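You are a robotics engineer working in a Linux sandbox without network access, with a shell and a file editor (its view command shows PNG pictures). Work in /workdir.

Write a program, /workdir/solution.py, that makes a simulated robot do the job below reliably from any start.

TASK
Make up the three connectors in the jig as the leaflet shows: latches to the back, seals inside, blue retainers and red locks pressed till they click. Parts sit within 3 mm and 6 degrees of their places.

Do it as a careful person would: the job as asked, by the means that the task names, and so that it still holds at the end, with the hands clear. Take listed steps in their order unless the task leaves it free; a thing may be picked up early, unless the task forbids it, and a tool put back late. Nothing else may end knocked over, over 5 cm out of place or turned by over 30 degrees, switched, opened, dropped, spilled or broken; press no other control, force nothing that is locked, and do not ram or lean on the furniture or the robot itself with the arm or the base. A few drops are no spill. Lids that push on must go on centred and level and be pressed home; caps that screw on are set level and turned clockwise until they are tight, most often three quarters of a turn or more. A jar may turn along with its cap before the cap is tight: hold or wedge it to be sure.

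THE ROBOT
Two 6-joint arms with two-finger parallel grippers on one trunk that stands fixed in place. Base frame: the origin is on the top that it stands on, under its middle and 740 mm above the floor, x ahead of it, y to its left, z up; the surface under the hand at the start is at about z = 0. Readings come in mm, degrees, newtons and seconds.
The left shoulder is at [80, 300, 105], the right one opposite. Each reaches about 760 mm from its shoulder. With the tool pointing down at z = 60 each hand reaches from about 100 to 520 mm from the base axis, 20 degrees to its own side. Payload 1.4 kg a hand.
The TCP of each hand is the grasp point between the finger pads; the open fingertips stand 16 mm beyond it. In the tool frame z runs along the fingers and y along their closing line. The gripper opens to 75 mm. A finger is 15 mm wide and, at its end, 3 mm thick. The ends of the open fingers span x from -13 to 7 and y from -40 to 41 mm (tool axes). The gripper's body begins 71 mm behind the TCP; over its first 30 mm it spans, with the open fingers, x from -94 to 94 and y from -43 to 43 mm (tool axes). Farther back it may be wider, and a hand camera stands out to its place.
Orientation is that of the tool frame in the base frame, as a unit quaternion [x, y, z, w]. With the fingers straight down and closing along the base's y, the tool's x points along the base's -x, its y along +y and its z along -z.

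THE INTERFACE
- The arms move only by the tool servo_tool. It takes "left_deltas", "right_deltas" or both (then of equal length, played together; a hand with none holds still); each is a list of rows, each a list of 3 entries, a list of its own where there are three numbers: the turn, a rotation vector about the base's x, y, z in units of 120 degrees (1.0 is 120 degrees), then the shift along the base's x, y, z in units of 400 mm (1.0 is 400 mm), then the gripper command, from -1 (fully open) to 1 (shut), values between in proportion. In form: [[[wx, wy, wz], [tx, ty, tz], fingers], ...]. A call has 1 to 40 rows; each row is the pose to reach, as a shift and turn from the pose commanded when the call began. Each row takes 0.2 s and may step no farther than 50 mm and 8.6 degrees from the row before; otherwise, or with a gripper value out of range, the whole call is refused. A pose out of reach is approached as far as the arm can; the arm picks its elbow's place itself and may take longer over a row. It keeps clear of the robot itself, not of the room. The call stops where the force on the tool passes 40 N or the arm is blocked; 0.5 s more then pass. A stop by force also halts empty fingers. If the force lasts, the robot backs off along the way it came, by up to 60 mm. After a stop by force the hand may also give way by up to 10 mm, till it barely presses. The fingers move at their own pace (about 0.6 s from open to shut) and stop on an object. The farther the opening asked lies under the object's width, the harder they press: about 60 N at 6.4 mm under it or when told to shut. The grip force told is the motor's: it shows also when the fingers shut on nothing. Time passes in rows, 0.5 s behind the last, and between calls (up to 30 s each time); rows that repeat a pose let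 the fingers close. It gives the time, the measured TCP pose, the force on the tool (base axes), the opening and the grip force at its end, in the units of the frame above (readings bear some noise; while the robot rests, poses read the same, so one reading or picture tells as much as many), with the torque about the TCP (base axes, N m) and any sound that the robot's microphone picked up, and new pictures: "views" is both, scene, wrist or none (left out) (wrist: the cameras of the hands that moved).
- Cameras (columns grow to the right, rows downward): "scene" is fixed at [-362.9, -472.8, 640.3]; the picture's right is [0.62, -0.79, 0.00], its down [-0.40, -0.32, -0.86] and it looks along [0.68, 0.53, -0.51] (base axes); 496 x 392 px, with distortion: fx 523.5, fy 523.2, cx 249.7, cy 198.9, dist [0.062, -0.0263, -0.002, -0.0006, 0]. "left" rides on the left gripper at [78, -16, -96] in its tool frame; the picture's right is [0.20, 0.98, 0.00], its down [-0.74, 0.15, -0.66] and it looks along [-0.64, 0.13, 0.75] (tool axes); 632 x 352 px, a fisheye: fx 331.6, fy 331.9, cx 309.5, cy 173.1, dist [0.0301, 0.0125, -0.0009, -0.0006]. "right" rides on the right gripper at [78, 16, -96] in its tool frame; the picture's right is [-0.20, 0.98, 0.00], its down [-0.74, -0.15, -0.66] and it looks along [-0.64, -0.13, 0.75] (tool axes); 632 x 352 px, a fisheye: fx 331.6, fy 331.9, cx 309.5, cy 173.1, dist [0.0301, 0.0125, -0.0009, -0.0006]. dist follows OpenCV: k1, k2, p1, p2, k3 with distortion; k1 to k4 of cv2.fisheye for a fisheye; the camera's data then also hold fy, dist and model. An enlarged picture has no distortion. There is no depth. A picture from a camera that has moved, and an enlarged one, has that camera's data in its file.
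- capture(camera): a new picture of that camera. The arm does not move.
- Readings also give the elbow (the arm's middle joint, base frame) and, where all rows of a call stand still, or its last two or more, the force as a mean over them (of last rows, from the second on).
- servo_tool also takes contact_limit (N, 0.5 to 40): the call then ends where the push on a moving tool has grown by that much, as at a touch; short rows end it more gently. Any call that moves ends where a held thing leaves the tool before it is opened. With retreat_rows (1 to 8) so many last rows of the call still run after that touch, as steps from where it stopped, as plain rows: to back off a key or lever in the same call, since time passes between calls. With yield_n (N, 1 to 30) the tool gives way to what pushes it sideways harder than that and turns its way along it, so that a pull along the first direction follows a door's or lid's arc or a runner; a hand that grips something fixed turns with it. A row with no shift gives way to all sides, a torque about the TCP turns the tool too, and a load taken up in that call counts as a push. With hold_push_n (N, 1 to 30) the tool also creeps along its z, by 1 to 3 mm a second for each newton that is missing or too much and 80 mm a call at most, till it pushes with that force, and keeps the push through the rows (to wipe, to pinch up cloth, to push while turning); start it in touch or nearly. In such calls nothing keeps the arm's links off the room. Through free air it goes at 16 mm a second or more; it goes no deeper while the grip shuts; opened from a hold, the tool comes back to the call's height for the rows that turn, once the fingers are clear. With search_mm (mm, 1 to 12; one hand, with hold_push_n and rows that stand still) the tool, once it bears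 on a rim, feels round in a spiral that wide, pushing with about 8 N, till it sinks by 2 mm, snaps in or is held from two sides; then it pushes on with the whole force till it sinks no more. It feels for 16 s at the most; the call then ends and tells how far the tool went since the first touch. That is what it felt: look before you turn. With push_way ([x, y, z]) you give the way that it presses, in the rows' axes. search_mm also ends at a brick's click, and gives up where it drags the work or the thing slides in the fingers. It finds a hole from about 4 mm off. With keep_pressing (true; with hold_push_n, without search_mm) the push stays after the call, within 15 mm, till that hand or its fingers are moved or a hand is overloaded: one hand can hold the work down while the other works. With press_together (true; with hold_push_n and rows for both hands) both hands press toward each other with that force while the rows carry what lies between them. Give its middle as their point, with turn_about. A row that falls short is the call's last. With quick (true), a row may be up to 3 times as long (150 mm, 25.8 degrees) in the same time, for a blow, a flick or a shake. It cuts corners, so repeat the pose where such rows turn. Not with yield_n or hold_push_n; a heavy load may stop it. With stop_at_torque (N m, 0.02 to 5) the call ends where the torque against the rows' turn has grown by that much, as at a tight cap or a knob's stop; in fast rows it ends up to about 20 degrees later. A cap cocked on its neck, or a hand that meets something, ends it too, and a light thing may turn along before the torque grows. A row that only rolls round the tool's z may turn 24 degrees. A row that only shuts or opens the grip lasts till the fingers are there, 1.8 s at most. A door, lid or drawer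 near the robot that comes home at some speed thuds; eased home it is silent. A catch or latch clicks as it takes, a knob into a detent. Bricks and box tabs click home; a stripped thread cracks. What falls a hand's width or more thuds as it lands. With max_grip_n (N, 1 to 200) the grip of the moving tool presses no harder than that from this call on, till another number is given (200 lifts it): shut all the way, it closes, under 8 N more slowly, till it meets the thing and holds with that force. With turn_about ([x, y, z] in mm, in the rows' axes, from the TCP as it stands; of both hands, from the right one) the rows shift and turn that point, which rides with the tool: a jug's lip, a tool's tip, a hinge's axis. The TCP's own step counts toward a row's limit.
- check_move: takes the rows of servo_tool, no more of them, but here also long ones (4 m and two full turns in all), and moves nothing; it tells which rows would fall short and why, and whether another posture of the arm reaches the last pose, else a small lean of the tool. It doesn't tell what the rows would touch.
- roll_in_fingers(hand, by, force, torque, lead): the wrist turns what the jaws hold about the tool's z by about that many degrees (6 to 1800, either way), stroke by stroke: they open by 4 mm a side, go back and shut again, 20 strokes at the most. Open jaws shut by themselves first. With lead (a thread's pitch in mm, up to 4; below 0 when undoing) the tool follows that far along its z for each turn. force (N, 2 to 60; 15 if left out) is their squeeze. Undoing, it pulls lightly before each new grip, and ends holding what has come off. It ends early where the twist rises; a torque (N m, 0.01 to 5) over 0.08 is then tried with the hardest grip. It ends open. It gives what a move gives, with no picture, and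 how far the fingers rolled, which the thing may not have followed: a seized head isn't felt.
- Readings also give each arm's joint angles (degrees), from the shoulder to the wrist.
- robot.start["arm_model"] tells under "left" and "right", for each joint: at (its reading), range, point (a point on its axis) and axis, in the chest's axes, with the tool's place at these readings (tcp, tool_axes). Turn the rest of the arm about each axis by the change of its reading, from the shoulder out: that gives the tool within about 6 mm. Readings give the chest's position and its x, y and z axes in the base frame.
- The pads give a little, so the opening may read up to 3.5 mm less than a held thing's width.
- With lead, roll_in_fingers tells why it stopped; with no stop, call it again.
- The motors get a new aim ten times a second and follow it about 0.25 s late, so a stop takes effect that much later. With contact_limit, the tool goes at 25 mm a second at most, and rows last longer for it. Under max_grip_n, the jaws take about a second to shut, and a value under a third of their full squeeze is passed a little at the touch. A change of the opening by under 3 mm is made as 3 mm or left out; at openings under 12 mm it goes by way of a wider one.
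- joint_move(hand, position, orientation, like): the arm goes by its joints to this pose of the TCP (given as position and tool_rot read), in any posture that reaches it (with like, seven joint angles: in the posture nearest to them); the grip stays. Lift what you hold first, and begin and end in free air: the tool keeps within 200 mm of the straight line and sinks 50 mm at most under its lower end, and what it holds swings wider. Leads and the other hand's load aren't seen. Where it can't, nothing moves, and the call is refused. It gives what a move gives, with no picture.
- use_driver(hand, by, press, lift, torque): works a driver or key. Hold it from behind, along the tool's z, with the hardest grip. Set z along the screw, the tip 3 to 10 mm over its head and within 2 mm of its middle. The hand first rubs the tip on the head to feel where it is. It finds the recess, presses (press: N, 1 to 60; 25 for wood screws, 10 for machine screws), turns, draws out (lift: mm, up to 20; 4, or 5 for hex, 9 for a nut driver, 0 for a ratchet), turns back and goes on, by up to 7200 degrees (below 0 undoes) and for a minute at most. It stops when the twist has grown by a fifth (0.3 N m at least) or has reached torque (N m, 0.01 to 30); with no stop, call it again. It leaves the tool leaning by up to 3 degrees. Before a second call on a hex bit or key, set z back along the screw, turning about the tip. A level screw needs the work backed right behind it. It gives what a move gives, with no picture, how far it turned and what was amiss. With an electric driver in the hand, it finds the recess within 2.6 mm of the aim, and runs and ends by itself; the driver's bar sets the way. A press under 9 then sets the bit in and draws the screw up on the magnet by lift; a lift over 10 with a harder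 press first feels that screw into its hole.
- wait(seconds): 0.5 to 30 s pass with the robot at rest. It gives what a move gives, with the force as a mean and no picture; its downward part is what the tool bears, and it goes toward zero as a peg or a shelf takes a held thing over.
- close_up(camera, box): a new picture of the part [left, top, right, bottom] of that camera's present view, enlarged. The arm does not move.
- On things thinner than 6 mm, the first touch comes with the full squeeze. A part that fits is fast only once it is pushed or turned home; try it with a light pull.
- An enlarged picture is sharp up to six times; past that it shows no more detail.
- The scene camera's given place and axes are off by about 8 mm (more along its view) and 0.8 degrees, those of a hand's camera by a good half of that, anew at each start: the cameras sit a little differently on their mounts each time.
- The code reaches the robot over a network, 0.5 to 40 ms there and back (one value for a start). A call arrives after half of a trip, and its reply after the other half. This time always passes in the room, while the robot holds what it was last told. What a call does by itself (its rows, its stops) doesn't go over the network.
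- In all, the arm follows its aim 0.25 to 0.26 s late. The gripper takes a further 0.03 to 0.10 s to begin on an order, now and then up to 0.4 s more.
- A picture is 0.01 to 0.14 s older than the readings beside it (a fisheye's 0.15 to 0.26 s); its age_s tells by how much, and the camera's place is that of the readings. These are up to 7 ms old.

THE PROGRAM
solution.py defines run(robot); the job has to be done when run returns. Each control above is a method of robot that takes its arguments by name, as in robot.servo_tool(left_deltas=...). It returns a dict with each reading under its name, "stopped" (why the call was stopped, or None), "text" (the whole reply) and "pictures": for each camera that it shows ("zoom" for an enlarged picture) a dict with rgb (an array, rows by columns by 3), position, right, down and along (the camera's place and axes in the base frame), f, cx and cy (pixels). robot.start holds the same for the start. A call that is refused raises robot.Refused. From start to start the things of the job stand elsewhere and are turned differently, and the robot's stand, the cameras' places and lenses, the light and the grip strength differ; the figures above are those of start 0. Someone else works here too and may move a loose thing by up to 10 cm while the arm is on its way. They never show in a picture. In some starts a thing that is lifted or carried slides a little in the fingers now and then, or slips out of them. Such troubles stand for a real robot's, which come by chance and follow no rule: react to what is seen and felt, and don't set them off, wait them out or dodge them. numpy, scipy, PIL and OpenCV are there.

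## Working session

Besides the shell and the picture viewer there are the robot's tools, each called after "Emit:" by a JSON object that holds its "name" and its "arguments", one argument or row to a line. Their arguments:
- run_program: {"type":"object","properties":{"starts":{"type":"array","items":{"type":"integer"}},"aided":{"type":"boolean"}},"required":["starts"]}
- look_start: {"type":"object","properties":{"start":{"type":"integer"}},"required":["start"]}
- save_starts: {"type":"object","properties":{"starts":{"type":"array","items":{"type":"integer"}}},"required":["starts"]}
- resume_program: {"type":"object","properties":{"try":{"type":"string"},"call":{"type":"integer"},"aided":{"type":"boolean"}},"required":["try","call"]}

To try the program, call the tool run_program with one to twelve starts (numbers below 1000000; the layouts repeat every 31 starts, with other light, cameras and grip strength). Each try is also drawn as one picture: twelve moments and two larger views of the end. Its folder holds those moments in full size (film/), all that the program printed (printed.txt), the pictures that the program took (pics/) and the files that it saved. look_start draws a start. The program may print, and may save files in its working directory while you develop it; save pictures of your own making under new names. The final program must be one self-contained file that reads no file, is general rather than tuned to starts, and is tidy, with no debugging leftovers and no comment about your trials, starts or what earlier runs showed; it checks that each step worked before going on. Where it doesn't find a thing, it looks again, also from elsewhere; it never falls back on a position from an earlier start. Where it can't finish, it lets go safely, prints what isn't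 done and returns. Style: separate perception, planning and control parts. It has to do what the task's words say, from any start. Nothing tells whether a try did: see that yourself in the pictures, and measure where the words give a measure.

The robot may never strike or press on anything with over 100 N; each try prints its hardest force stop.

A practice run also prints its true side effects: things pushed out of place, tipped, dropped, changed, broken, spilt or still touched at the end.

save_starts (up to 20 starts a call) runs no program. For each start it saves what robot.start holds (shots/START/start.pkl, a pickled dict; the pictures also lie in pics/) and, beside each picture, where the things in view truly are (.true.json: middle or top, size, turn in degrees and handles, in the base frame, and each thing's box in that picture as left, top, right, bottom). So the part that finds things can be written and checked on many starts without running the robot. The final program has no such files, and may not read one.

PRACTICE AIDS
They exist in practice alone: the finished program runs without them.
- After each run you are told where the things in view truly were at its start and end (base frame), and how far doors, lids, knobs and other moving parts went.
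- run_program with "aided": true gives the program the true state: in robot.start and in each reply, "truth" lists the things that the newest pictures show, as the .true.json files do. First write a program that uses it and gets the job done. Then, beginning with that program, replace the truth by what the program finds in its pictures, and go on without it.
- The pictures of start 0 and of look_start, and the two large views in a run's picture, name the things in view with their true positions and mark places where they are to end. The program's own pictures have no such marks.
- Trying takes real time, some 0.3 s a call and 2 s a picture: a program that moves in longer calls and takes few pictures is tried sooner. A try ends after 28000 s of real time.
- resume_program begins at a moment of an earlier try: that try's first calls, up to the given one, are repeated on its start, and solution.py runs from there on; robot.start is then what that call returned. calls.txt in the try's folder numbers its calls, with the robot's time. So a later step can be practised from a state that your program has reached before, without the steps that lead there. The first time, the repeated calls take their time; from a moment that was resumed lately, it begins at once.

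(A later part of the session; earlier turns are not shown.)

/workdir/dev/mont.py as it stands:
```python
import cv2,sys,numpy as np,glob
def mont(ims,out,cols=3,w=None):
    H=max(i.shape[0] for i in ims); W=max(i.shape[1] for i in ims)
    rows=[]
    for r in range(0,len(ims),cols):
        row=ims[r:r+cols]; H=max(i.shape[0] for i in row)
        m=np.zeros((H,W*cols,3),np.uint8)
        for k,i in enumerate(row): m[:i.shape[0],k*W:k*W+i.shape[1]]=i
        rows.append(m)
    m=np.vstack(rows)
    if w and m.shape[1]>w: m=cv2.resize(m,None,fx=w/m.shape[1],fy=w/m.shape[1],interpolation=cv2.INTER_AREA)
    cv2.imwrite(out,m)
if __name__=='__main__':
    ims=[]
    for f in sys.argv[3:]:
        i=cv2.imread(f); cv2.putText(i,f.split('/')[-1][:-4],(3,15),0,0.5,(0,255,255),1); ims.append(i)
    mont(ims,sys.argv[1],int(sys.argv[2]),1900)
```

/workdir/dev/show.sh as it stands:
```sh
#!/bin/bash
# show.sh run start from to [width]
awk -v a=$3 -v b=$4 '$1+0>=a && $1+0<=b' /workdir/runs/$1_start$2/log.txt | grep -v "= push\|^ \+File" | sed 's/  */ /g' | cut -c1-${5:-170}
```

```bash
cd /workdir; cat dev/p7_bench.py dev/p6_arm.py
```

```text
class Bench:
    """The two arms at the work place: safe travel, calibration and the search for the parts."""
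    # The rounds of a search: which arm (0: the nearer to the jig), its posture, how far it looks, whether closely.
    ROUNDS = ((0, "sideways", 400, False), (0, "ahead", 480, False), (0, "backways", 480, True), (0, "far", 620, True),
              (0, "sideways", 480, True), (1, "sideways", 480, False), (1, "ahead", 620, True))

    def __init__(self, robot):
        self.arms = {name: Arm(robot, name) for name in ("left", "right")}
        self.scene = Scene([arm.model.base for arm in self.arms.values()])
        self.rng = np.random.default_rng(0)

    @property
    def clicks(self):
        return sum(arm.clicks for arm in self.arms.values())

    def other(self, arm):
        return next(other for other in self.arms.values() if other is not arm)

    def obstacles(self, arm, skip=None, parked=False):
        """What an arm has to keep clear of, with the other arm where it is or where it is parked."""
        other = self.other(arm)
        return self.scene.obstacles(other.model.bulk(PARKED if parked else other.joints), skip)

    def clearance(self, arm, skip=None, load=(), floor=0.0):
        """A function of the joints: the gaps to the obstacles, to a level to stay over, and to the robot's own body."""
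        obstacles = self.obstacles(arm, skip)

        def gaps(joints):
            balls = arm.model.balls(joints, arm.opening, load)
            return np.array([obstacles.clearance(balls), (balls[:, 2] - balls[:, 3]).min() - floor,
                             2 * arm.model.leeway(joints, arm.opening)])
        return gaps

    def access(self, arm, skip=None):
        return Access(arm.model, self.obstacles(arm, skip, parked=True), arm.failures)

    def travel(self, arm, joints, skip=None, load=(), floor=32.0):
        """Go to a posture by a free way."""
        if not arm.synced or np.abs(arm.aim - arm.joints).max() > 1.0:
            arm.sync()
        for route in routes(arm.model, arm.joints, joints, self.clearance(arm, skip, load, floor), self.rng):
            if arm.allows(route):
                return arm.follow(route, pace=0.7 if len(load) else 1.0)
        raise Trouble(f"no free way for the {arm.name} arm")

    def visit(self, arm, joints, floor=32.0):
        """Go to a posture to look from, if that can be done."""
        try:
            if self.clearance(arm)(joints).min() > 15 and arm.permits(joints):
                self.travel(arm, joints, floor=floor)
                return True
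        except Trouble:
            pass
        return False

    def look_at(self, arm, point):
        """Bring the camera to some new place from which it sees a point close by, if that can be done."""
        postures = viewpoints(arm.model, point, (170, 210), self.clearance(arm), self.rng, 8, 16)
        return any(self.visit(arm, joints) for joints in postures)

    def park(self, arm):
        if np.abs(arm.joints - PARKED).max() > 4:
            self.travel(arm, PARKED)

    def see(self, view, skip=None):
        """Let a view know the things that may hide others in it."""
        view.blockers += [(shape, frame, 0.4) for shape, frame in self.scene.things(skip) if shape is not LEAFLET]
        return view

    def prepare(self):
        """Fold the arms, learn where the fingers are in their cameras, then find the jig and the leaflet."""
        for arm in self.arms.values():
            arm.sync()
            arm.follow([folded(arm.joints[0])])
            self.measure_hand(arm)
        for arm in self.arms.values():
            views = []
            for swing in range(100, -81, -30):
                arm.follow([folded(swing)])
                views.append(arm.look())
            jig = max(map(find_jig, views), key=lambda fit: fit.score * min(fit.support, 90))
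            if jig.score > 0.75:
                self.scene.jig = pose((*jig.frame[:2, 3], PLATE_TOP), turn(Z, heading(jig.frame[:3, 0])))
                self.chart(views)
                self.calibrate(arm)
                for view in views:
                    view.frame = arm.model.camera(view.joints)
                    view.blockers = [(view.blockers[0][0], arm.model.hand(view.joints), 0.8)]
                self.chart(views)
                return
            arm.follow([PARKED])
        raise Trouble("the jig was not found")

    def chart(self, views):
        """Enter the leaflet, the walls and the bare spots of the table, as wide views show them."""
        scene = self.scene
        scene.leaflet = find_leaflet(views, scene.jig).frame
        scene.walls = [(find_walls(views, scene.jig, scene.bases), scene.jig)]
        scene.spots = bare_spots(views, scene.jig)

    def measure_hand(self, arm):
        """Learn from a picture of the fingers how the camera sits on the hand, and its colour cast."""
        for swing in (-35, -15, -55, 10):
            arm.follow([folded(swing)])
            view = arm.zoom(apply(arm.hand, FINGERTIP), 56)
            view.frame, view.blockers = arm.model.given_mount, []
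            fingers = find_fingers(view, arm.opening)
            if fingers.score > 0.85:
                arm.model.mount = arm.model.camera_on_hand = inverse(fingers.frame) @ view.frame
                arm.gains = colour_gains(view, fingers)
                return
        raise Trouble(f"the {arm.name} camera does not show the fingers")

    def calibrate(self, arm):
        """Look at the jig from postures that differ widely, and fit the arm's model to what is seen."""
        scene, first = self.scene, not self.other(arm).calibrated
        self.park(self.other(arm))
        farthest = max(300, length(scene.jig[:2, 3] - arm.model.base[:2]) - 150)
        clearance = self.clearance(arm, floor=55)
        postures = viewpoints(arm.model, scene.jig[:3, 3], (200, farthest), clearance, self.rng, 40, 28)
        visited, sightings = [folded(0) + 300], []
        while postures and len(sightings) < 9 and len(visited) < 30:
            postures.sort(key=lambda joints: min(length((joints - old) * (1, 1, 1, 1, 1, 0.5)) for old in visited))
            visited.append(postures.pop())
            if not self.visit(arm, visited[-1], floor=55):
                continue
            fit = find_jig(arm.look()) if len(sightings) < 3 else Fit(JIG, scene.jig, 1.0)
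            if fit.score > 0.5:
                view = arm.zoom(apply(fit.frame, JIG.middle), 135)
                moved = fit.frame @ inverse(scene.jig)
                view.blockers += [(shape_of(part), moved @ scene.parts[part], 2.0) for part in scene.seated]
                fit = track(view, JIG, fit.frame, 10, (10, 3), depths=(-6, 0, 6))
                if fit.score > 0.85:
                    sightings.append((view.joints, inverse(view.frame) @ fit.frame))
                    scene.jig, misfits = calibrate(arm.model, sightings, scene.jig, not first)
        if len(sightings) < 4 or np.median(misfits) > 3:
            raise Trouble(f"the {arm.name} arm could not be calibrated")
        arm.calibrated = True

    def inspect(self, arm, kinds, farthest, thorough, rejected):
        """Look for patches of the parts' colours in the camera's view, and enlarge those that are new."""
        scene, wide = self.scene, arm.look()
        for kind in kinds:
            colour, sizes = SHAPES[kind][0].colour, [size for size in range(3) if (kind, size) not in scene.seated]
            alike = {colour} | ({"slate"} if colour == "white" or colour == "blue" and not thorough else set())
            wide.blockers[1:] = [(shape, frame, 0) for shape, frame in scene.things()
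                                 if shape.colour in alike or shape is LEAFLET]
            for place in blobs(wide, colour, 20 if kind == "housing" else 7, (60, 4000), wide.behind_hand(3)):
                if all((kind, size) in scene.parts for size in sizes):
                    break
                in_range = length(place - wide.eye) < farthest and length(place - scene.jig[:3, 3]) < 520
                fresh = sum(length(place - old) < 20 for old in rejected) < 2
                if in_range and fresh and wide.holds(wide.project(place)[0], 8):
                    if not self.examine(arm, kind, sizes, place, thorough):
                        rejected.append(place)

    def examine(self, arm, kind, sizes, place, thorough):
        """Enlarge a patch of colour, and enter the part that it shows. Tells whether it shows one."""
        view = self.see(arm.zoom(place, 48))
        raised = self.scene.landing(view.eye, place)
        spots = [place, raised] if raised[2] > place[2] + 3 else [place]
        for leaning, spot in product((False, True) if thorough else (False,), spots):
            fit = identify(view, kind, spot, sizes, spot[2] - place[2], leaning)
            if convincing(fit) and self.scene.has_room(kind, fit.frame):
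                self.scene.enter((kind, SHAPES[kind].index(fit.shape)), fit.frame)
                return True
        return False

    def survey(self, wanted, rounds=None):
        """Search with one arm and then the other, from ever new postures, till the parts are found."""
        arms = sorted(self.arms.values(), key=lambda arm: length(arm.model.base - self.scene.jig[:3, 3]))
        for which, posture, farthest, thorough in self.ROUNDS[:rounds]:
            arm, rejected, offset = arms[which], [], self.rng.uniform(-12, 0)
            for swing in sorted(range(10 if which else -90, 111, 25), reverse=arm.joints[0] > 10):
                missing = sorted({part[0] for part in wanted if part not in self.scene.parts})
                if not missing:
                    return
                self.enlist(arm)
                if self.visit(arm, np.r_[swing + offset * thorough, LOOKOUTS[posture]]):
                    self.inspect(arm, missing, farthest, thorough, rejected)

    def enlist(self, arm):
        """Get an arm ready for work, with the other one out of its way."""
        self.park(self.other(arm))
        if not arm.calibrated:
            self.calibrate(arm)


# ========================================================================================= control

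class Trouble(Exception):
    """A step did not go as planned."""


class Arm:
    """Moves one arm along paths of joint readings, and takes its camera's pictures."""
    STIFFNESS = np.array([80.0, 80.0, 80.0, 10.0, 10.0, 10.0])      # N m per radian
    LAG = np.array([0.25, 0.48, 0.40, 0.42, 0.47, 0.44])            # how far friction holds a joint back
    EASE = (0.3, 0.55, 0.75, 0.88, 0.95, 1.0)

    def __init__(self, robot, name):
        self.robot, self.name = robot, name
        self.model = ArmModel(robot.start, name)
        self.chain = self.model.chain
        self.lens = View(robot.start["pictures"][name])
        self.clicks, self.failures = 0, []      # how many clicks were heard; the poses at which things went wrong
        self.read(robot.start)
        self.aim, self.lead, self.synced = self.joints, np.zeros(6), False
        self.grip, self.gains, self.calibrated = -1.0, 1.0, False
        self.load = None        # the part in the hand, and its pose there

    def ask(self, control, **arguments):
        try:
            return getattr(self.robot, control)(**arguments)
        except self.robot.Refused as refusal:
            raise Trouble(f"{control} was refused: {refusal}") from None

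    def read(self, reply):
        self.reply, self.opening = reply, reply[self.name + "_width"]
        heard = str(reply.get("heard", ""))
        self.clicks += heard.count("snap") + heard.count("click") - heard.count("pop")
        angles = np.array(reply[self.name + "_joint angles"])[Chain.JOINTS]
        finer = self.chain.solve(read_tool(reply, self.name), angles)
        self.joints = angles if finer is None else finer

    @property
    def hand(self):
        return self.model.hand(self.joints)

    def sync(self):
        """Make the commanded pose a known one. The hand has to be in free air."""
        tool = self.chain.forward(self.joints)
        quaternion = Rotation.from_matrix(tool[:3, :3]).as_quat()
        with suppress(Trouble):
            reply = self.ask("joint_move", hand=self.name, position=tool[:3, 3].tolist(),
                             orientation=quaternion.tolist(), like=np.insert(self.joints, 2, 0.0).tolist())
            self.aim, self.synced = self.joints, True
            self.read(reply)

    def rows(self, aims):
        """The aims as the robot's rows. Each turn is taken the way round that follows from the one before."""
        origin, last, rows = self.chain.forward(self.aim), np.zeros(3), []
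        for aim in aims:
            shift, spin = difference(self.chain.forward(aim), origin)
            last = min((spin, spin - 360 * unit(spin), spin + 360 * unit(spin)), key=lambda other: length(other - last))
            rows.append([(last / 120).tolist(), (shift / 400).tolist(), self.grip])
        return {self.name + "_deltas": rows}

    def allows(self, route):
        """Whether the robot would go through the postures without meeting itself or a joint's end."""
        aims = [aim for a, b in zip([self.aim] + route, route) for aim in joint_line(a, b, 6.0)[1:]]
        picks = np.unique(np.linspace(0, len(aims) - 1, 40).round().astype(int))
        with suppress(Trouble):
            return "fall short" not in self.ask("check_move", **self.rows([aims[i] for i in picks]))["text"]
        return False

    def permits(self, joints):
        """Whether the robot would go to a posture, coming from above."""
        return self.allows([np.r_[folded(end[0])[:5], end[5]] for end in (self.aim, joints)] + [joints])

    def play(self, aims, hold=1, **options):
        """Command the joints through the aims, one row to each unless they lie far apart."""
        aims = [row for a, b in zip([self.aim] + aims, aims) for row in self.rows_between(a, b, 1.1)]
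        aims += aims[-1:] * hold
        for first in range(0, len(aims), 22):
            batch = aims[first:first + 22]
            self.read(self.ask("servo_tool", **self.rows(batch), **options))
            self.aim = batch[-1]
            if self.reply["stopped"] or "out of reach" in self.reply["text"]:
                self.aim, self.synced = self.joints, False
                raise Trouble(f"the {self.name} arm was stopped: {self.reply['stopped'] or 'out of reach'}")

    def follow(self, path, pace=1.0):
        """Move through postures, with each joint's aim ahead of it by its lag."""
        aims, last = [self.aim], self.joints
        for joints in path:
            self.lead = np.where(np.abs(joints - last) > 0.12, self.LAG * np.sign(joints - last), self.lead)
            aims += self.rows_between(aims[-1], joints + self.lead, pace)
            last = joints
        self.play(aims[1:])

    def rows_between(self, start, goal, pace):
        """Postures along a line, as many as keep the tool's step at a share (pace) of the longest."""
        tools = [self.chain.forward(joints) for joints in np.linspace(start, goal, 5)]
        size = max(max(length(shift) / 36, length(spin) / 7) for shift, spin in map(difference, tools[1:], tools))
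        return list(np.linspace(start, goal, 2 + int(4 * size / pace))[1:])

    def reach(self, hand, seed=None):
        """The joints for a pose of the hand."""
        joints = self.model.solve(hand, self.joints if seed is None else seed, margin=0.5)
        if joints is None:
            raise Trouble(f"a pose is out of the {self.name} arm's reach")
        return joints

    def slide(self, hand, pace):
        """Move the fingers along a straight line."""
        start = self.hand
        shift, spin = difference(hand, start)
        path = [self.joints]
        for share in np.linspace(0, 1, 2 + int(max(length(shift), 2 * length(spin)) / 8))[1:]:
            path.append(self.reach(nudged(start, share * shift, share * spin), path[-1]))
        self.follow(path[1:], pace)

    def lift(self, height, lean=0.0):
        """Go up by a height, or as far as the arm reaches; with a lean, also away from the arm's foot."""
        start, path = self.hand, [self.joints]
        outward = lean * unit((start[:3, 3] - self.model.base) * (1, 1, 0))
        for rise in np.linspace(0, height, 2 + int(height / 8))[1:]:
            joints = self.model.solve(nudged(withdrawn(self.model, start, rise), rise * outward), path[-1], margin=0.5)
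            if joints is None:
                break
            path.append(joints)
        if path[1:]:
            self.follow(path[1:], pace=0.3)

    def settle(self, hand, point, tolerance=0.6):
        """Ease the hand down to a pose, till a point of it lies within the tolerance, sideways.

        Friction leaves a joint at a known lag only after a fair move, so each joint takes a run-up.
        """
        goal = self.reach(hand)
        travel = goal - self.reach(withdrawn(self.model, hand, 12), goal)
        signs = np.where(np.abs(travel) > 0.3, np.sign(travel), (1, 1, 1, 1, 1, 1))
        if abs(travel[4]) <= 0.3:
            swing = self.chain.jacobian(goal)[1][:3]
            signs[4] = -signs[0] * np.sign(swing[:, 0] @ swing[:, 4])
        run_ups = (signs * np.maximum(np.abs(travel), least) for least in (1.8, 1.0))
        travel = next((longer for longer in run_ups if self.model.leeway(goal - longer, self.opening) > LEEWAY), travel)
        self.lead = self.LAG * signs
        for _ in range(4):
            run_up = self.rows_between(self.aim, goal - travel, 0.6) + [goal - travel]
            self.play(run_up + [goal + self.lead - (1 - share) * travel for share in self.EASE])
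            miss = apply(hand, point) - apply(self.hand, point)
            if length(miss[:2]) < tolerance and abs(miss[2]) < 1.2:
                break
            self.lead = self.lead + 0.6 * (goal - self.joints)

    def descend(self, hand):
        """Go on down from a settled pose, in one smooth move."""
        start, goal = self.aim, self.reach(hand) + self.lead
        count = max(4, int(length(hand[:3, 3] - self.hand[:3, 3]) / 3.5))
        shares = 1 - np.linspace(1, 0, count + 1)[1:] ** 1.5
        self.play([start + share * (goal - start) for share in shares])

    def push(self, hand, point, force):
        """Aim at a pose, and so far beyond it that a point of the hand presses with a force (a vector, in N)."""
        joints = self.reach(hand)
        jacobian = self.chain.jacobian(joints)[1]
        lever = hand[:3, :3] @ point
        torques = (np.degrees(jacobian[:3].T @ force) + jacobian[3:].T @ np.cross(lever, force)) / 1000
        self.play(self.rows_between(self.aim, joints + self.lead + np.degrees(torques / self.STIFFNESS), 0.15))

    def press(self, hand, point, most):
        """Press down at a pose harder and harder, till a click is heard or the most force is reached."""
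        clicks = self.clicks
        for force in range(6, most + 1, 4):
            self.push(hand, point, -force * Z)
            if self.clicks > clicks:
                break
        self.push(self.hand, point, 0 * Z)

    def relax(self):
        """Aim at where the joints are, so that they stay there when something jolts them."""
        self.play([self.joints], hold=0)

    def over(self, hand, point):
        """How far a point of the hand is above where it would be at a pose."""
        return float(apply(self.hand, point)[2] - apply(hand, point)[2])

    def set_fingers(self, opening, squeeze=200):
        self.grip = float(np.clip(1 - opening / 37.5, -1, 1))
        self.play([self.aim], hold=6 if squeeze < 200 else 3, max_grip_n=squeeze)

    def view_of(self, picture):
        """A picture of the hand's camera, posed as the arm's model has it."""
        view = View(picture, gains=self.gains)
        finer = self.chain.solve(view.frame @ inverse(self.model.given_mount), self.joints)
        view.joints = self.joints = self.joints if finer is None else finer
        view.frame = self.model.camera(self.joints)
        view.blockers = [(fingers_shape(self.opening), self.hand, 0.8)]
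        return view

    def look(self):
        return self.view_of(self.ask("capture", camera=self.name)["pictures"][self.name])

    def zoom(self, point, radius):
        """An enlarged picture of what lies within a radius of a point."""
        lens = self.lens
        lens.frame = self.model.camera(self.joints)
        half = float(np.clip(radius * lens.scale(point), 30, lens.size.min() / 2 - 1))
        middle = np.clip(lens.project(point)[0], half, lens.size - half - 0.5)
        reply = self.ask("close_up", camera=self.name, box=np.r_[middle - half, middle + half].tolist())
        return self.view_of(reply["pictures"]["zoom"])
```

```bash
cd /workdir; cat dev/d_log.py dev/d_exp.py; ls runs/038_start46 | head -40; dev/show.sh 038 46 170 360 150
```

```text
# ---- dev harness
import time, pickle, traceback, os, functools
np.set_printoptions(precision=2, suppress=True, linewidth=220)
_LOG=open('log.txt','w'); _S=dict(n=0,t=0,depth=0,ov=0,truth={},pics=0)
os.makedirs('ov',exist_ok=True)
def log(*a):
    print('%4d %6.1f'%(_S['n'],_S['t']),' '*_S['depth'],*a,file=_LOG); _LOG.flush()
def _fmt(x):
    if isinstance(x,np.ndarray) and x.shape==(4,4):
        r=x[:3,:3]; return '<%s yaw%.1f z%s>'%(x[:3,3].round(1),heading(r[:,0]),r[:,2])
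    if isinstance(x,Fit): return 'Fit(%.2f/%.0f %s)'%(x.score,x.support,_fmt(x.frame))
    if isinstance(x,(tuple,list)): return '('+', '.join(_fmt(y) for y in x[:6])+')'
    if isinstance(x,(float,np.floating)): return '%.2f'%x
    if isinstance(x,(str,int,np.ndarray,np.integer,bool)) or x is None: return str(x)
    if isinstance(x,Arm): return x.name
    if isinstance(x,Grasp): return 'G%.0f'%x.opening
    return type(x).__name__
class Proxy:
    def __init__(s,r): s.r=r; s.start=r.start; s.Refused=r.Refused
    def __getattr__(s,name):
        f=getattr(s.r,name)
        def g(**k):
            try: r=f(**k)
            except s.r.Refused as e:
                _S['n']+=1; log('REFUSED',name,e); raise
            _S['n']+=1; _S['t']=r.get('time_s',_S['t']); _S['last']=r
            if r.get('pictures'): _S['pics']+=1
            for t in r.get('truth',[]) or []: _S['truth'][t['name']]=t
            extra=[l for l in r['text'].split('\n') if l and 'allow a turn' not in l and not l.startswith(('left_','right_','time_s','chest','Picture','picture','hardest press','stops so'))]
            if name in('servo_tool','joint_move') and (extra or r['stopped']): log('  !',name,r['stopped'],extra,[k for k in r if not k.startswith(('left_','right_','time_s','chest')) and 'allow a turn' not in k and k not in('text','stopped','pictures','truth')])
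            return r
        return g
def _wrap(cls,name,after=None):
    f=getattr(cls,name)
    @functools.wraps(f)
    def g(self,*a,**k):
        if cls is Arm:
            r=f(self,*a,**k); after(self,name,*a); return r
        if name in('in_hand','sight_seat','receiver','locate'):
            r=f(self,*a,**k)
            if name in('in_hand','locate'): log('<',name,_fmt(r),_truth(a[1]),'hand z',a[0].hand[:3,2])
            return r
        log('>',name,*[_fmt(x) for x in a if not isinstance(x,(View,Grasp))]); _S['depth']+=1
        try: r=f(self,*a,**k)
        finally: _S['depth']-=1
        if r is not None and name not in('swing',): log('<',name,_fmt(r))
        if after: after(self,*a)
        return r
    setattr(cls,name,g)
_TN={'housing':'connector housing','seal':'wire seal','retainer':'retainer','lock':'latch lock'}
def _truth(part):
    t=_S['truth'].get(SIZES[part[1]]+' '+_TN[part[0]]); return None if t is None else (t['centre'],t.get('yaw'),t.get('tilt'))
def _tr(self,arm,part,*a): log('   truth',_truth(part),_truth(('housing',part[1])) if part[0]!='housing' else '')
def _name(shape):
    return next((k+str(i) for k,v in dict(SHAPES,capped=CAPPED).items() for i,s in enumerate(v) if s is shape),'jig')
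def _ov(view,fit,tag):
    im=view.rgb[:,:,::-1].astype(np.uint8).copy(); o=Outline(view,fit.shape,fit.frame,9.0)
    for p,r in zip(o.pixels,o.rim): cv2.circle(im,tuple(np.round(p*8).astype(int)),9,(255,0,255) if r else (0,255,255),-1,cv2.LINE_AA,3)
    _S['ov']+=1; cv2.putText(im,'%d c%d %s %s %.2f'%(_S['ov'],_S['n'],tag,_name(fit.shape),fit.score),(3,22),0,0.7,(0,255,255),2)
    cv2.imwrite('ov/%03d.jpg'%_S['ov'],im,[cv2.IMWRITE_JPEG_QUALITY,80]); log('  ov%d'%_S['ov'],tag,_name(fit.shape),_fmt(fit))
def _wrapf(name):
    f=globals()[name]
    def g(view,*a,**k):
        r=f(view,*a,**k); _ov(view,r,name); return r
    globals()[name]=g
for _n in ('track','identify'): _wrapf(_n)
for _c in (Job,Gauge,Handling):
    for _n in [n for n in vars(_c) if callable(getattr(_c,n)) and n not in('__init__','pending','employ','make_up','straddle','line_up')]: _wrap(_c,_n,_tr if _n in('gap_to_seat','pick') else None)
for _n in ('prepare','calibrate','survey','measure_hand'): _wrap(Bench,_n)
def _trouble(self,*a):
    Exception.__init__(self,*a); log('# TROUBLE',*a)
Trouble.__init__=_trouble
def _armstate(self,name,hand=None,*a):
    r=self.reply; n=self.name
    log('  =',name,*( [x.round(2) for x in difference(self.hand,hand)] if isinstance(hand,np.ndarray) else []),'P',apply(self.hand,PINCH).round(1),'F',r.get(n+'_mean force',r[n+'_ft_force']),'w',self.opening,r[n+'_finger_force'])
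for _n in ('settle','push','slide','descend','set_fingers','lift','relax'): _wrap(Arm,_n,_armstate)
def _snapshot(job):
    b=job.bench; st=dict(n=_S['n'],scene={k:v for k,v in vars(b.scene).items()},arms={n:{k:v for k,v in vars(a).items() if k not in('robot','reply','lens','model','chain')} for n,a in b.arms.items()},
        models={n:{k:v for k,v in vars(a.model).items() if k!='chain'} for n,a in b.arms.items()},start=_S['start'])
    pickle.dump(st,open('state_%d.pkl'%_S['n'],'wb')); log('STATE',_S['n'])
_install=Job.install
def _inst(self,part):
    _snapshot(self); return _install(self,part)
Job.install=_inst
_run=run
if 'RESUME' in globals():
    def _run(robot):
        st=pickle.load(open(RESUME[0],'rb')); _S['now']=robot.start; robot.start=_S['start']=st['start']; _S['n']=st['n']
        bench=Bench(robot); vars(bench.scene).update(st['scene'])
        for n,a in bench.arms.items():
            vars(a).update(st['arms'][n]); vars(a.model).update(st['models'][n])
        job=Job(bench); job.handling.offered={p:(bench.arms['left'],0) for p in bench.scene.seated}
        if 'experiment' in globals(): return experiment(job)
        for part in [p for p in STEPS if p not in bench.scene.seated][:RESUME[1]]: job.install(part)
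def run(robot):
    t=time.time(); c=time.process_time(); _S['start']=robot.start
    try: _run(Proxy(robot))
    except Exception: log(traceback.format_exc()); print(traceback.format_exc().strip().split('\n')[-1][:150])
    import resource; log('END real %.0f cpu %.0f pics %d rss %d'%(time.time()-t,time.process_time()-c,_S['pics'],resource.getrusage(0).ru_maxrss/1024))

_inst0=Job.install
def _sab(self,part):
    key=int(abs(_S['start']['left_position'][0])*10)%3
    if not _S.get('sab') and (key,part) in ((0,('seal',0)),(1,('retainer',0))):
        _S['sab']=True; log('SABOTAGE',key,os.getcwd())
        sc=self.scene; parts,seated=dict(sc.parts),set(sc.seated); h=('housing',0); arm=self.employ(self.bench.arms['left'])
        sc.seated-={h,('seal',0)}
        if key==1: sc.parts.pop(('seal',0))
        acc=self.bench.access(arm,h)
        g=min(grasps(h,sc.parts[h],True),key=lambda g:g.cost+acc.discomfort(sc.parts[h]@g.frame,g.opening))
        held=self.handling.pick(arm,h,g)
        self.handling.set_down(arm,h,held,*plan_parking(sc,h,held,arm.hand,acc,arm.opening))
        sc.parts,sc.seated=parts,seated
    return _inst0(self,part)
Job.install=_sab
calls.txt
film
film.png
log.txt
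ov
pics
printed.txt
solution.py
state_1001.pkl
state_1151.pkl
state_1152.pkl
state_1176.pkl
state_1247.pkl
state_147.pkl
state_170.pkl
state_359.pkl
state_383.pkl
state_423.pkl
state_639.pkl
state_733.pkl
state_759.pkl
state_786.pkl
state_833.pkl
 170 182.4 ov35 track jig Fit(1.00/86 <[272. 156.1 12.3] yaw-90.0 z[0. 0. 1.]>)
 170 182.4 < measure_gap -0.22
 170 182.4 < gap_to_seat -0.22
 170 182.4 truth ([282.0, 70.0, 31.0], -90.0, 0) 
 170 182.4 < make_fast True
 170 182.4 STATE 170
 170 182.4 > install (housing, 1)
 170 182.4 > make_fast (housing, 1)
 170 182.4 < make_fast False
 170 182.4 > search (housing, 1)
 170 182.4 > survey ((housing, 1))
 170 182.4 < search True
 170 182.4 > fetch (housing, 1)
 170 182.4 > choose function (housing, 1)
 170 182.4 < choose (left, G50, <[353.1 413.6 0. ] yaw-178.3 z[ 0. -0. 1.]>)
 170 182.4 > pick left (housing, 1)
 170 182.4 > come_over left (housing, 1) <[460. 468.1 34.9] yaw-118.4 z[ 0.08 0.15 -0.98]> 50.00
 171 185.6 = set_fingers P [271.8 71.7 73.9] F [1.18, -0.31, -1.32] w 50.3 0.0
 174 189.9 ov36 track housing1 Fit(0.95/302 <[460.9 467. 0.5] yaw151.8 z[ 0. -0.02 1. ]>)
 174 189.9 < locate <[460.9 467. 0.5] yaw151.8 z[ 0. -0.02 1. ]> ([457.0, 456.0, 18.0], 152.0, 0) hand z [ 0.08 0.15 -0.99]
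 174 189.9 < come_over <[460.9 467. 0.5] yaw151.8 z[ 0. -0.02 1. ]>
 175 192.7 = settle [-0.1 -0.18 0.31] [-0.12 -0.15 0.1 ] P [463. 470.2 46.2] F [-2.8, -0.2, -0.5] w 50.3 0.0
 176 194.6 = descend [0.4 0.37 1.79] [-0.05 -0.24 -0. ] P [463.5 470.8 26.2] F [-0.1, 0.6, 2.3] w 50.3 0.0
 177 194.6 ov37 track housing1 Fit(0.93/356 <[461. 465.6 0.4] yaw151.6 z[ 0. -0.02 1. ]>)
 177 194.6 < locate <[461. 465.6 0.4] yaw151.6 z[ 0. -0.02 1. ]> ([457.0, 456.0, 18.0], 152.0, 0) hand z [ 0.08 0.17 -0.98]
 178 196.8 = lift P [462.6 470.2 52.3] F [0.1, -0.3, -2.2] w 50.3 0.1
 181 204.2 = settle [-0.24 0.2 0.92] [ 0.16 -0.12 -0.18] P [462.7 469.1 46.7] F [0.0, 1.0, 1.6] w 50.3 0.0
 182 206.2 = descend [ 0.67 -0.16 0.71] [0.12 0.11 0.1 ] P [463.6 468.7 24.2] F [-0.3, 0.6, 1.9] w 50.3 0.0
 183 206.2 ov38 track housing1 Fit(0.92/341 <[460.9 465.4 0.4] yaw151.7 z[ 0.01 -0.01 1. ]>)
 183 206.2 < locate <[460.9 465.4 0.4] yaw151.7 z[ 0.01 -0.01 1. ]> ([457.0, 456.0, 18.0], 152.0, 0) hand z [ 0.08 0.17 -0.98]
 184 207.4 = relax P [463.5 468.9 24.3] F [-0.2, -0.5, 0.5] w 50.3 0.0
 185 209.9 = set_fingers P [463.4 469.2 24.3] F [0.06, 0.0, 0.0] w 35.5 33.0
 186 212.0 = lift P [462. 467.9 61.7] F [-3.2, -1.6, -2.2] w 35.5 33.1
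 187 212.0 ov39 track housing1 Fit(0.92/308 <[ 8.7 -0.1 35.6] yaw89.9 z[-0.18 0.01 -0.98]>)
 187 212.0 < in_hand <[ 8.7 -0.1 35.6] yaw89.9 z[-0.18 0.01 -0.98]> ([456.0, 456.0, 55.0], 152.0, 1) hand z [ 0.06 0.17 -0.98]
 187 212.0 < pick <[ 8.7 -0.1 35.6] yaw89.9 z[-0.18 0.01 -0.98]>
 187 212.0 truth ([456.0, 456.0, 55.0], 152.0, 1) 
 187 212.0 > set_down left (housing, 1) <[ 8.7 -0.1 35.6] yaw89.9 z[-0.18 0.01 -0.98]> <[353.1 413.6 0. ] yaw-178.3 z[ 0. -0. 1.]>
 187 212.0 > carry left (housing, 1) <[ 8.7 -0.1 35.6] yaw89.9 z[-0.18 0.01 -0.98]> (<[353.1 413.6 0. ] yaw-178.3 z[ 0. -0. 1.]>) 42.00
 189 214.9 < carry 0
 190 214.9 ov40 track housing1 Fit(0.92/307 <[ 8.6 -0.2 35.6] yaw90.0 z[-0.18 0.01 -0.98]>)
 190 214.9 < in_hand <[ 8.6 -0.2 35.6] yaw90.0 z[-0.18 0.01 -0.98]> ([354.0, 403.0, 59.0], -179.0, 1) hand z [-0.01 0.19 -0.98]
 191 217.2 = slide [-0.51 1.44 1. ] [0.25 0.13 0.21] P [352.5 419.6 23.8] F [0.2, -0.8, 3.7] w 35.5 33.2
 191 217.2 > let_go left
 192 218.7 = set_fingers P [352.4 419.3 23.3] F [1.11, 0.39, 2.13] w 47.6 0.1
 193 220.7 = lift P [350.5 419.6 59.5] F [-0.1, -0.1, -2.6] w 47.6 0.0
 193 220.7 > make_fast (housing, 1)
 193 220.7 < make_fast False
 193 220.7 > search (housing, 1)
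 193 220.7 > survey ((housing, 1))
 193 220.7 < search True
 193 220.7 > fetch (housing, 1)
 193 220.7 > choose function (housing, 1)
 193 220.7 < choose (left, G50, None)
 193 220.7 > pick left (housing, 1)
 193 220.7 > come_over left (housing, 1) <[352.6 414.7 38. ] yaw91.7 z[ 0. -0. -1.]> 50.00
 194 222.2 = set_fingers P [350.6 419.7 59.7] F [1.75, -0.05, -1.58] w 50.3 0.0
 198 229.4 ov41 track housing1 Fit(0.93/295 <[352.6 412.6 -0. ] yaw-178.3 z[ 0.01 -0. 1. ]>)
 198 229.4 < locate <[352.6 412.6 -0. ] yaw-178.3 z[ 0.01 -0. 1. ]> ([354.0, 404.0, 18.0], -178.0, 0) hand z [-0. -0. -1.]
 198 229.4 < come_over <[352.6 412.6 -0. ] yaw-178.3 z[ 0.01 -0. 1. ]>
 199 232.2 = settle [0.01 0.61 0.46] [-0.09 -0.02 0.03] P [352.8 412.6 45.6] F [0.6, 0.2, 1.6] w 50.3 0.1
 200 233.9 = descend [-0.38 0.63 -0.35] [-0.01 0.06 0.03] P [352.4 412.7 24.6] F [1.0, 0.7, 2.5] w 50.3 0.0
 201 233.9 ov42 track housing1 Fit(0.87/354 <[352.3 413.3 -0.1] yaw-178.3 z[ 0.01 -0.01 1. ]>)
 201 233.9 < locate <[352.3 413.3 -0.1] yaw-178.3 z[ 0.01 -0.01 1. ]> ([354.0, 404.0, 18.0], -178.0, 0) hand z [-0.01 0. -1. ]
 202 235.1 = relax P [352.1 413.4 24.5] F [-0.5, -0.8, -0.2] w 50.3 0.0
 203 237.6 = set_fingers P [352.2 413.3 24.6] F [0.03, 0.31, 0.42] w 35.5 32.7
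 204 239.8 = lift P [350.2 412.2 64.4] F [-0.9, 1.0, -2.3] w 35.5 32.5
 205 239.8 ov43 track housing1 Fit(0.86/315 <[ 0.5 0.4 37.4] yaw-90.2 z[-0. -0.01 -1. ]>)
 205 239.8 < in_hand <[ 0.5 0.4 37.4] yaw-90.2 z[-0. -0.01 -1. ]> ([352.0, 403.0, 58.0], -178.0, 0) hand z [-0.02 0. -1. ]
 205 239.8 < pick <[ 0.5 0.4 37.4] yaw-90.2 z[-0. -0.01 -1. ]>
 205 239.8 truth ([352.0, 403.0, 58.0], -178.0, 0) 
 205 239.8 > insert left (housing, 1) <[ 0.5 0.4 37.4] yaw-90.2 z[-0. -0.01 -1. ]>
 205 239.8 > carry left (housing, 1) <[ 0.5 0.4 37.4] yaw-90.2 z[-0. -0.01 -1. ]> (<[273.7 156.5 25. ] yaw-89.9 z[0. 0. 1.]>) 24
 208 245.9 < carry 0
 209 245.9 ov44 track housing1 Fit(0.89/246 <[ 0.4 0.2 37.4] yaw-90.0 z[ 0. -0.01 -1. ]>)
 209 245.9 < in_hand <[ 0.4 0.2 37.4] yaw-90.0 z[ 0. -0.01 -1. ]> ([281.0, 155.0, 67.0], -90.0, 0) hand z [ 0. -0.01 -1. ]
 209 245.9 ov45 track jig Fit(0.94/126 <[272.7 155.8 11.8] yaw-90.0 z[ 0. -0. 1.]>)
 210 248.6 = settle [-0.26 0.4 -0.07] [-0.3 -0.05 -0.15] P [272.9 156. 56.1] F [1.2, 0.1, 2.7] w 35.5 32.5
 211 248.6 ov46 track housing1 Fit(0.91/253 <[ 0.3 0.2 37.5] yaw-90.0 z[ 0. -0.01 -1. ]>)
 211 248.6 < in_hand <[ 0.3 0.2 37.5] yaw-90.0 z[ 0. -0.01 -1. ]> ([281.0, 156.0, 50.0], -90.0, 0) hand z [-0. -0.01 -1. ]
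 211 248.6 ov47 track jig Fit(0.97/110 <[273. 156.2 11.6] yaw-90.0 z[ 0. -0. 1.]>)
 212 250.6 = descend [ 0.11 -0.8 0.63] [ 0.1 -0.25 -0.21] P [273.6 155.3 37.2] F [0.9, 0.8, 0.8] w 35.5 31.9
 213 251.6 > let_go left
 214 253.1 = set_fingers P [273. 156.1 37.1] F [0.0, -0.08, 0.43] w 47.2 0.1
 215 255.0 = lift P [272.2 156.7 72.6] F [1.0, 0.9, -2.7] w 47.2 0.0
 215 255.0 > make_fast (housing, 1)
 215 255.0 > gap_to_seat left (housing, 1)
 215 255.0 > measure_gap left (housing, 1)
 216 255.0 ov48 track jig Fit(0.97/88 <[272.5 156.2 12. ] yaw-90.0 z[ 0. -0. 1.]>)
 216 255.0 # TROUBLE the medium housing is not seen in its seat
 220 259.7 > measure_gap left (housing, 1)
 221 259.7 ov49 track jig Fit(0.98/110 <[272.3 157.1 12.7] yaw-89.8 z[ 0. -0. 1.]>)
 221 259.7 # TROUBLE the medium housing is not seen in its seat
 224 264.7 > measure_gap left (housing, 1)
 225 264.7 ov50 track jig Fit(0.99/111 <[271.7 157.6 13.1] yaw-90.1 z[-0. -0. 1.]>)
 225 264.7 # TROUBLE the medium housing is not seen in its seat
 225 264.7 < gap_to_seat inf
 225 264.7 truth ([282.0, 154.0, 32.0], -90.0, 6) 
 225 264.7 < make_fast False
 225 264.7 > search (housing, 1)
 227 264.7 ov51 identify housing0 Fit(0.44/150 <[240.8 152.7 -1.9] yaw-179.5 z[0. 0. 1.]>)
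 227 264.7 ov52 identify housing0 Fit(0.53/144 <[242.3 164.4 16.7] yaw-0.6 z[-0.01 -1. -0.07]>)
 227 264.7 > survey ((housing, 1))
 236 285.6 ov53 identify housing0 Fit(0.28/141 <[273.1 91.4 -0.4] yaw-88.9 z[ 0. -0.01 1. ]>)
 241 288.7 ov54 identify housing1 Fit(0.15/244 <[ 84.7 234.4 -0.8] yaw90.6 z[0.01 0.01 1. ]>)
 242 288.7 ov55 identify housing1 Fit(0.10/188 <[-13.8 189.2 0.6] yaw89.2 z[-0. -0.01 1. ]>)
 243 288.7 ov56 identify housing1 Fit(0.51/191 <[278.1 143.5 -1.1] yaw-89.3 z[-0.01 -0.02 1. ]>)
 248 294.5 ov57 identify housing0 Fit(0.23/204 <[ 84.9 261. 0.4] yaw-101.1 z[ 0. -0. 1.]>)
 249 294.5 ov58 identify housing1 Fit(0.42/204 <[276.7 139.8 -0.3] yaw-91.9 z[ 0.02 -0.01 1. ]>)
 278 312.4 ov59 identify housing0 Fit(0.17/138 <[553.5 296.8 0.6] yaw-5.9 z[0. 0. 1.]>)
 283 315.6 ov60 identify housing1 Fit(0.25/250 <[548.5 306.8 -0.1] yaw-170.2 z[0. 0.01 1. ]>)
 283 315.6 ov61 identify housing0 Fit(0.25/269 <[474.8 302.5 50.9] yaw99.4 z[0. 0.02 1. ]>)
 292 321.7 ov62 identify housing1 Fit(0.42/228 <[282.9 150.1 0.9] yaw-89.7 z[0.01 0. 1. ]>)
 297 325.0 ov63 identify housing1 Fit(0.51/176 <[288.9 153.2 -2.2] yaw-90.3 z[-0.01 -0.03 1. ]>)
 302 328.0 ov64 identify housing0 Fit(0.66/33 <[ 36.6 -202.7 0.3] yaw179.2 z[ 0.01 -0. 1. ]>)
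 307 332.7 ov65 identify housing0 Fit(0.61/53 <[296.3 153.9 -0.3] yaw81.2 z[-0.02 -0. 1. ]>)
 307 332.7 ov66 identify housing0 Fit(0.92/47 <[308.7 177.4 13.9] yaw116.5 z[ 0.05 -0.99 -0.1 ]>)
 307 332.7 < search True
 307 332.7 > fetch (housing, 1)
 307 332.7 > choose function (housing, 1)
 307 332.7 < choose (left, G50, None)
 307 332.7 > pick left (housing, 1)
 307 332.7 > come_over left (housing, 1) <[378.9 349.9 37. ] yaw-106.2 z[-0.01 -0. -1. ]> 50.00
 308 346.0 = set_fingers P [ 43.2 94.7 145.7] F [0.2, -1.08, 1.36] w 50.3 0.0
 311 350.5 ov67 track housing1 Fit(0.51/310 <[387.5 352.4 -1.1] yaw73.7 z[ 0. -0.01 1. ]>)
 311 350.5 ov68 track housing1 Fit(0.51/310 <[387.5 352.4 -1.1] yaw73.7 z[ 0. -0.01 1. ]>)
 311 350.5 # TROUBLE the medium housing is no longer where it was
 311 350.5 > recover left
 311 350.5 > clear_hand left 0
 312 353.0 = lift P [376.1 351. 94.3] F [0.4, 0.0, -2.2] w 50.3 0.1
 313 354.3 = set_fingers P [376.1 351.1 94.4] F [-0.02, -0.55, -2.3] w 50.3 0.0
 313 354.3 > make_fast (housing, 1)
 313 354.3 > gap_to_seat left (housing, 1)
 313 354.3 > measure_gap left (housing, 1)
 314 354.3 ov69 track jig Fit(0.00/0 <[273.7 156.5 12. ] yaw-89.9 z[0. 0. 1.]>)
 314 354.3 # TROUBLE the seat of the medium housing is not seen
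 317 356.8 > measure_gap left (housing, 1)
 318 356.8 ov70 track jig Fit(1.00/107 <[272.3 155.7 12.5] yaw-90.0 z[-0. -0. 1.]>)
 318 356.8 # TROUBLE the medium housing is not seen in its seat
 321 360.6 > measure_gap left (housing, 1)
 322 360.6 ov71 track jig Fit(0.98/105 <[273.9 156.9 11.9] yaw-89.8 z[-0. -0. 1.]>)
 322 360.6 # TROUBLE the medium housing is not seen in its seat
 322 360.6 < gap_to_seat inf
 322 360.6 truth ([282.0, 154.0, 32.0], -90.0, 6) 
 322 360.6 < make_fast False
 322 360.6 > search (housing, 1)
 324 360.6 ov72 identify housing1 Fit(0.41/202 <[246. 150.3 -0.7] yaw0.6 z[-0.02 0.01 1. ]>)
 324 360.6 ov73 identify housing1 Fit(0.54/87 <[264.9 145.7 20.1] yaw139.7 z[-1. 0.05 -0.07]>)
 324 360.6 > survey ((housing, 1))
 330 381.8 ov74 identify housing0 Fit(0.22/216 <[-31.5 21.5 0.4] yaw119.5 z[-0.01 0.01 1. ]>)
 335 385.0 ov75 identify housing0 Fit(0.28/147 <[273. 91.7 0.3] yaw-88.4 z[-0. -0.01 1. ]>)
 340 388.2 ov76 identify housing1 Fit(0.14/244 <[ 84.9 234.7 -0.7] yaw90.5 z[0. 0. 1.]>)
 341 388.2 ov77 identify housing0 Fit(0.08/167 <[-11.8 174. 0.5] yaw20.8 z[0. 0. 1.]>)
 342 388.2 ov78 identify housing0 Fit(0.10/181 <[ -9.8 193.9 0.4] yaw11.1 z[0. 0.01 1. ]>)
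 347 393.9 ov79 identify housing1 Fit(0.20/234 <[ 83.4 256.1 0.3] yaw-101.7 z[ 0. -0.01 1. ]>)
 348 393.9 ov80 identify housing0 Fit(0.95/187 <[385.5 347.4 -1.3] yaw73.8 z[0.01 0. 1. ]>)
 348 393.9 < search True
 348 393.9 > fetch (housing, 1)
 348 393.9 > choose function (housing, 1)
 348 393.9 > choose function (housing, 1)
 348 393.9 < choose (left, [[-0.94 -0.34 0. ]
 348 393.9 > drag left (housing, 1) [[-0.94 -0.34 0. ]
 348 393.9 > come_over left (housing, 1) <[312.1 152.3 45.3] yaw-160.0 z[ 0. 0. -1.]> 30
 349 414.8 = set_fingers P [242.8 306.7 142.4] F [-0.1, -1.14, 0.26] w 30.4 0.0
 352 418.8 ov81 track housing1 Fit(0.21/166 <[298.2 187.7 15.7] yaw81.5 z[ 0.02 -0.99 -0.17]>)
 352 418.8 # TROUBLE the medium housing is no longer where it was
 352 418.8 > recover left
 352 418.8 > clear_hand left 0
 353 421.0 = lift P [310.1 151.8 102.3] F [0.5, 0.9, -1.7] w 30.4 0.0
 354 422.5 = set_fingers P [309.9 151.3 103.1] F [1.12, -0.02, -1.77] w 50.3 0.0
 354 422.5 > make_fast (housing, 1)
 354 422.5 > gap_to_seat left (housing, 1)
 354 422.5 > measure_gap left (housing, 1)
 355 422.5 ov82 track jig Fit(0.99/115 <[272.4 155.6 12.8] yaw-90.0 z[-0. 0. 1.]>)
 355 422.5 # TROUBLE the medium housing is not seen in its seat
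 358 427.4 > measure_gap left (housing, 1)
 359 427.4 ov83 track jig Fit(0.99/144 <[273.4 156.9 12.2] yaw-89.6 z[ 0. -0. 1.]>)
 359 427.4 < measure_gap 1.18
 359 427.4 < gap_to_seat 1.18
 359 427.4 truth ([282.0, 154.0, 32.0], -90.0, 6) 
 359 427.4 < make_fast True
 359 427.4 STATE 359
 359 427.4 > install (housing, 0)
 359 427.4 > make_fast (housing, 0)
 359 427.4 < make_fast False
 359 427.4 > search (housing, 0)
 359 427.4 > survey ((housing, 0))
 359 427.4 < search True
 359 427.4 > fetch (housing, 0)
 359 427.4 > choose function (housing, 0)
 359 427.4 < choose (left, G50, None)
 359 427.4 > pick left (housing, 0)
 359 427.4 > come_over left (housing, 0) <[379.1 349.9 36.7] yaw-106.2 z[-0.01 -0. -1. ]> 50.00
 360 431.2 = set_fingers P [292.8 191.7 67.4] F [3.76, -1.32, 0.96] w 50.3 0.0
```

```bash
cd /workdir; python dev/mont.py tmp/m.png 3 runs/038_start46/ov/0{47,48,49,50,70,83}.jpg; grep -n "truth" runs/038_start46/log.txt | cut -c1-170 | sed 's/  */ /g' | head -60
```

```text
59: 159 165.9 truth ([252.0, 363.0, 59.0], 34.0, 0) 
81: 170 182.4 truth ([282.0, 70.0, 31.0], -90.0, 0) 
114: 187 212.0 truth ([456.0, 456.0, 55.0], 152.0, 1) 
148: 205 239.8 truth ([352.0, 403.0, 58.0], -178.0, 0) 
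176: 225 264.7 truth ([282.0, 154.0, 32.0], -90.0, 6) 
222: 322 360.6 truth ([282.0, 154.0, 32.0], -90.0, 6) 
262: 359 427.4 truth ([282.0, 154.0, 32.0], -90.0, 6) 
290: 371 447.9 truth ([377.0, 346.0, 57.0], 74.0, 0) 
312: 383 468.2 truth ([282.0, 230.0, 31.0], -90.0, 0) 
340: 394 483.6 truth ([197.0, 286.0, 47.0], 90.0, 2) ([282.0, 70.0, 31.0], -90.0, 0)
374: 411 508.7 truth ([353.0, 405.0, 45.0], 90.0, 1) ([282.0, 70.0, 31.0], -90.0, 0)
397: 423 525.6 truth ([275.0, 68.0, 40.0], 90.0, 7) ([282.0, 69.0, 33.0], -90.0, 7)
425: 434 540.1 truth ([122.0, 29.0, 47.0], 139.0, 0) ([282.0, 69.0, 33.0], -90.0, 7)
476: 461 576.8 truth ([206.0, -43.0, 46.0], 90.0, 1) ([282.0, 69.0, 33.0], -90.0, 7)
526: 487 619.4 truth ([206.0, -45.0, 45.0], 89.0, 1) ([282.0, 69.0, 33.0], -90.0, 7)
591: 581 733.9 truth ([205.0, -47.0, 46.0], 90.0, 1) ([282.0, 69.0, 33.0], -90.0, 7)
642: 610 784.4 truth ([234.0, -46.0, 47.0], -119.0, 1) ([282.0, 69.0, 33.0], -90.0, 7)
688: 639 826.6 truth ([275.0, 70.0, 50.0], -91.0, 0) ([282.0, 70.0, 31.0], -90.0, 0)
752: 689 893.2 truth ([421.0, 324.0, 43.0], -171.0, 90) ([282.0, 70.0, 31.0], -90.0, 0)
801: 721 938.4 truth ([293.0, 70.0, 51.0], 93.0, 0) ([282.0, 70.0, 31.0], -90.0, 0)
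818: 733 959.3 truth ([293.0, 70.0, 50.0], 93.0, 0) ([282.0, 70.0, 31.0], -90.0, 0)
846: 744 974.8 truth ([201.0, 107.0, 46.0], -120.0, 1) ([282.0, 155.0, 31.0], -90.0, 0)
873: 759 995.6 truth ([275.0, 155.0, 38.0], -90.0, 0) ([282.0, 155.0, 31.0], -90.0, 0)
901: 770 1010.0 truth ([338.0, 217.0, 45.0], 83.0, 0) ([282.0, 230.0, 31.0], -90.0, 0)
928: 786 1032.2 truth ([275.0, 230.0, 38.0], 90.0, 0) ([282.0, 230.0, 31.0], -90.0, 0)
956: 798 1051.9 truth ([155.0, -115.0, 50.0], 50.0, 0) ([282.0, 155.0, 31.0], -90.0, 0)
984: 815 1076.6 truth ([275.0, 155.0, 50.0], 90.0, 0) ([282.0, 155.0, 31.0], -90.0, 0)
1003: 826 1090.4 truth ([281.0, 229.0, 71.0], -90.0, 1) 
1040: 889 1146.8 truth ([267.0, -170.0, 48.0], 156.0, 1) ([354.0, 404.0, 18.0], -90.0, 0)
1074: 909 1180.3 truth ([209.0, -42.0, 46.0], 97.0, 1) ([354.0, 404.0, 18.0], -90.0, 0)
1126: 938 1220.3 truth ([465.0, 458.0, 7.0], -4.0, 0) ([346.0, 405.0, 15.0], -93.0, 35)
1163: 975 1264.2 truth ([462.0, 458.0, 45.0], -4.0, 1) ([346.0, 405.0, 15.0], -93.0, 35)
1209:1010 1307.1 truth ([346.0, 405.0, 15.0], -93.0, 35) 
1258:1122 1408.8 truth ([345.0, 405.0, 55.0], -93.0, 35) 
1292:1140 1432.2 truth ([353.0, 405.0, 57.0], -93.0, 1) 
1314:1151 1446.6 truth ([282.0, 230.0, 31.0], -90.0, 0) 
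1324:1152 1446.6 truth ([275.0, 230.0, 38.0], 90.0, 0) ([282.0, 230.0, 31.0], -90.0, 0)
1352:1163 1461.3 truth ([293.0, 436.0, 47.0], 90.0, 0) ([282.0, 230.0, 31.0], -90.0, 0)
1378:1176 1477.1 truth ([275.0, 230.0, 50.0], 91.0, 0) ([282.0, 230.0, 31.0], -90.0, 0)
1408:1187 1493.1 truth ([213.0, 451.0, 45.0], -47.0, 90) ([282.0, 155.0, 31.0], -90.0, 0)
1444:1205 1521.9 truth ([264.0, 431.0, 46.0], 13.0, 90) ([282.0, 155.0, 31.0], -90.0, 0)
1491:1235 1568.0 truth ([293.0, 155.0, 51.0], 89.0, 0) ([282.0, 155.0, 31.0], -90.0, 0)
1507:1247 1586.9 truth ([293.0, 155.0, 50.0], 90.0, 0) ([282.0, 155.0, 31.0], -90.0, 0)
1535:1258 1602.1 truth ([317.0, 291.0, 44.0], 81.0, 91) ([282.0, 230.0, 31.0], -90.0, 0)
1569:1277 1629.5 truth ([354.0, 401.0, 44.0], -160.0, 90) ([282.0, 230.0, 31.0], -90.0, 0)
1620:1310 1676.8 truth ([293.0, 230.0, 51.0], 90.0, 0) ([282.0, 230.0, 31.0], -90.0, 0)
1637:1322 1694.1 truth ([293.0, 230.0, 50.0], 90.0, 0) ([282.0, 230.0, 31.0], -90.0, 0)
```

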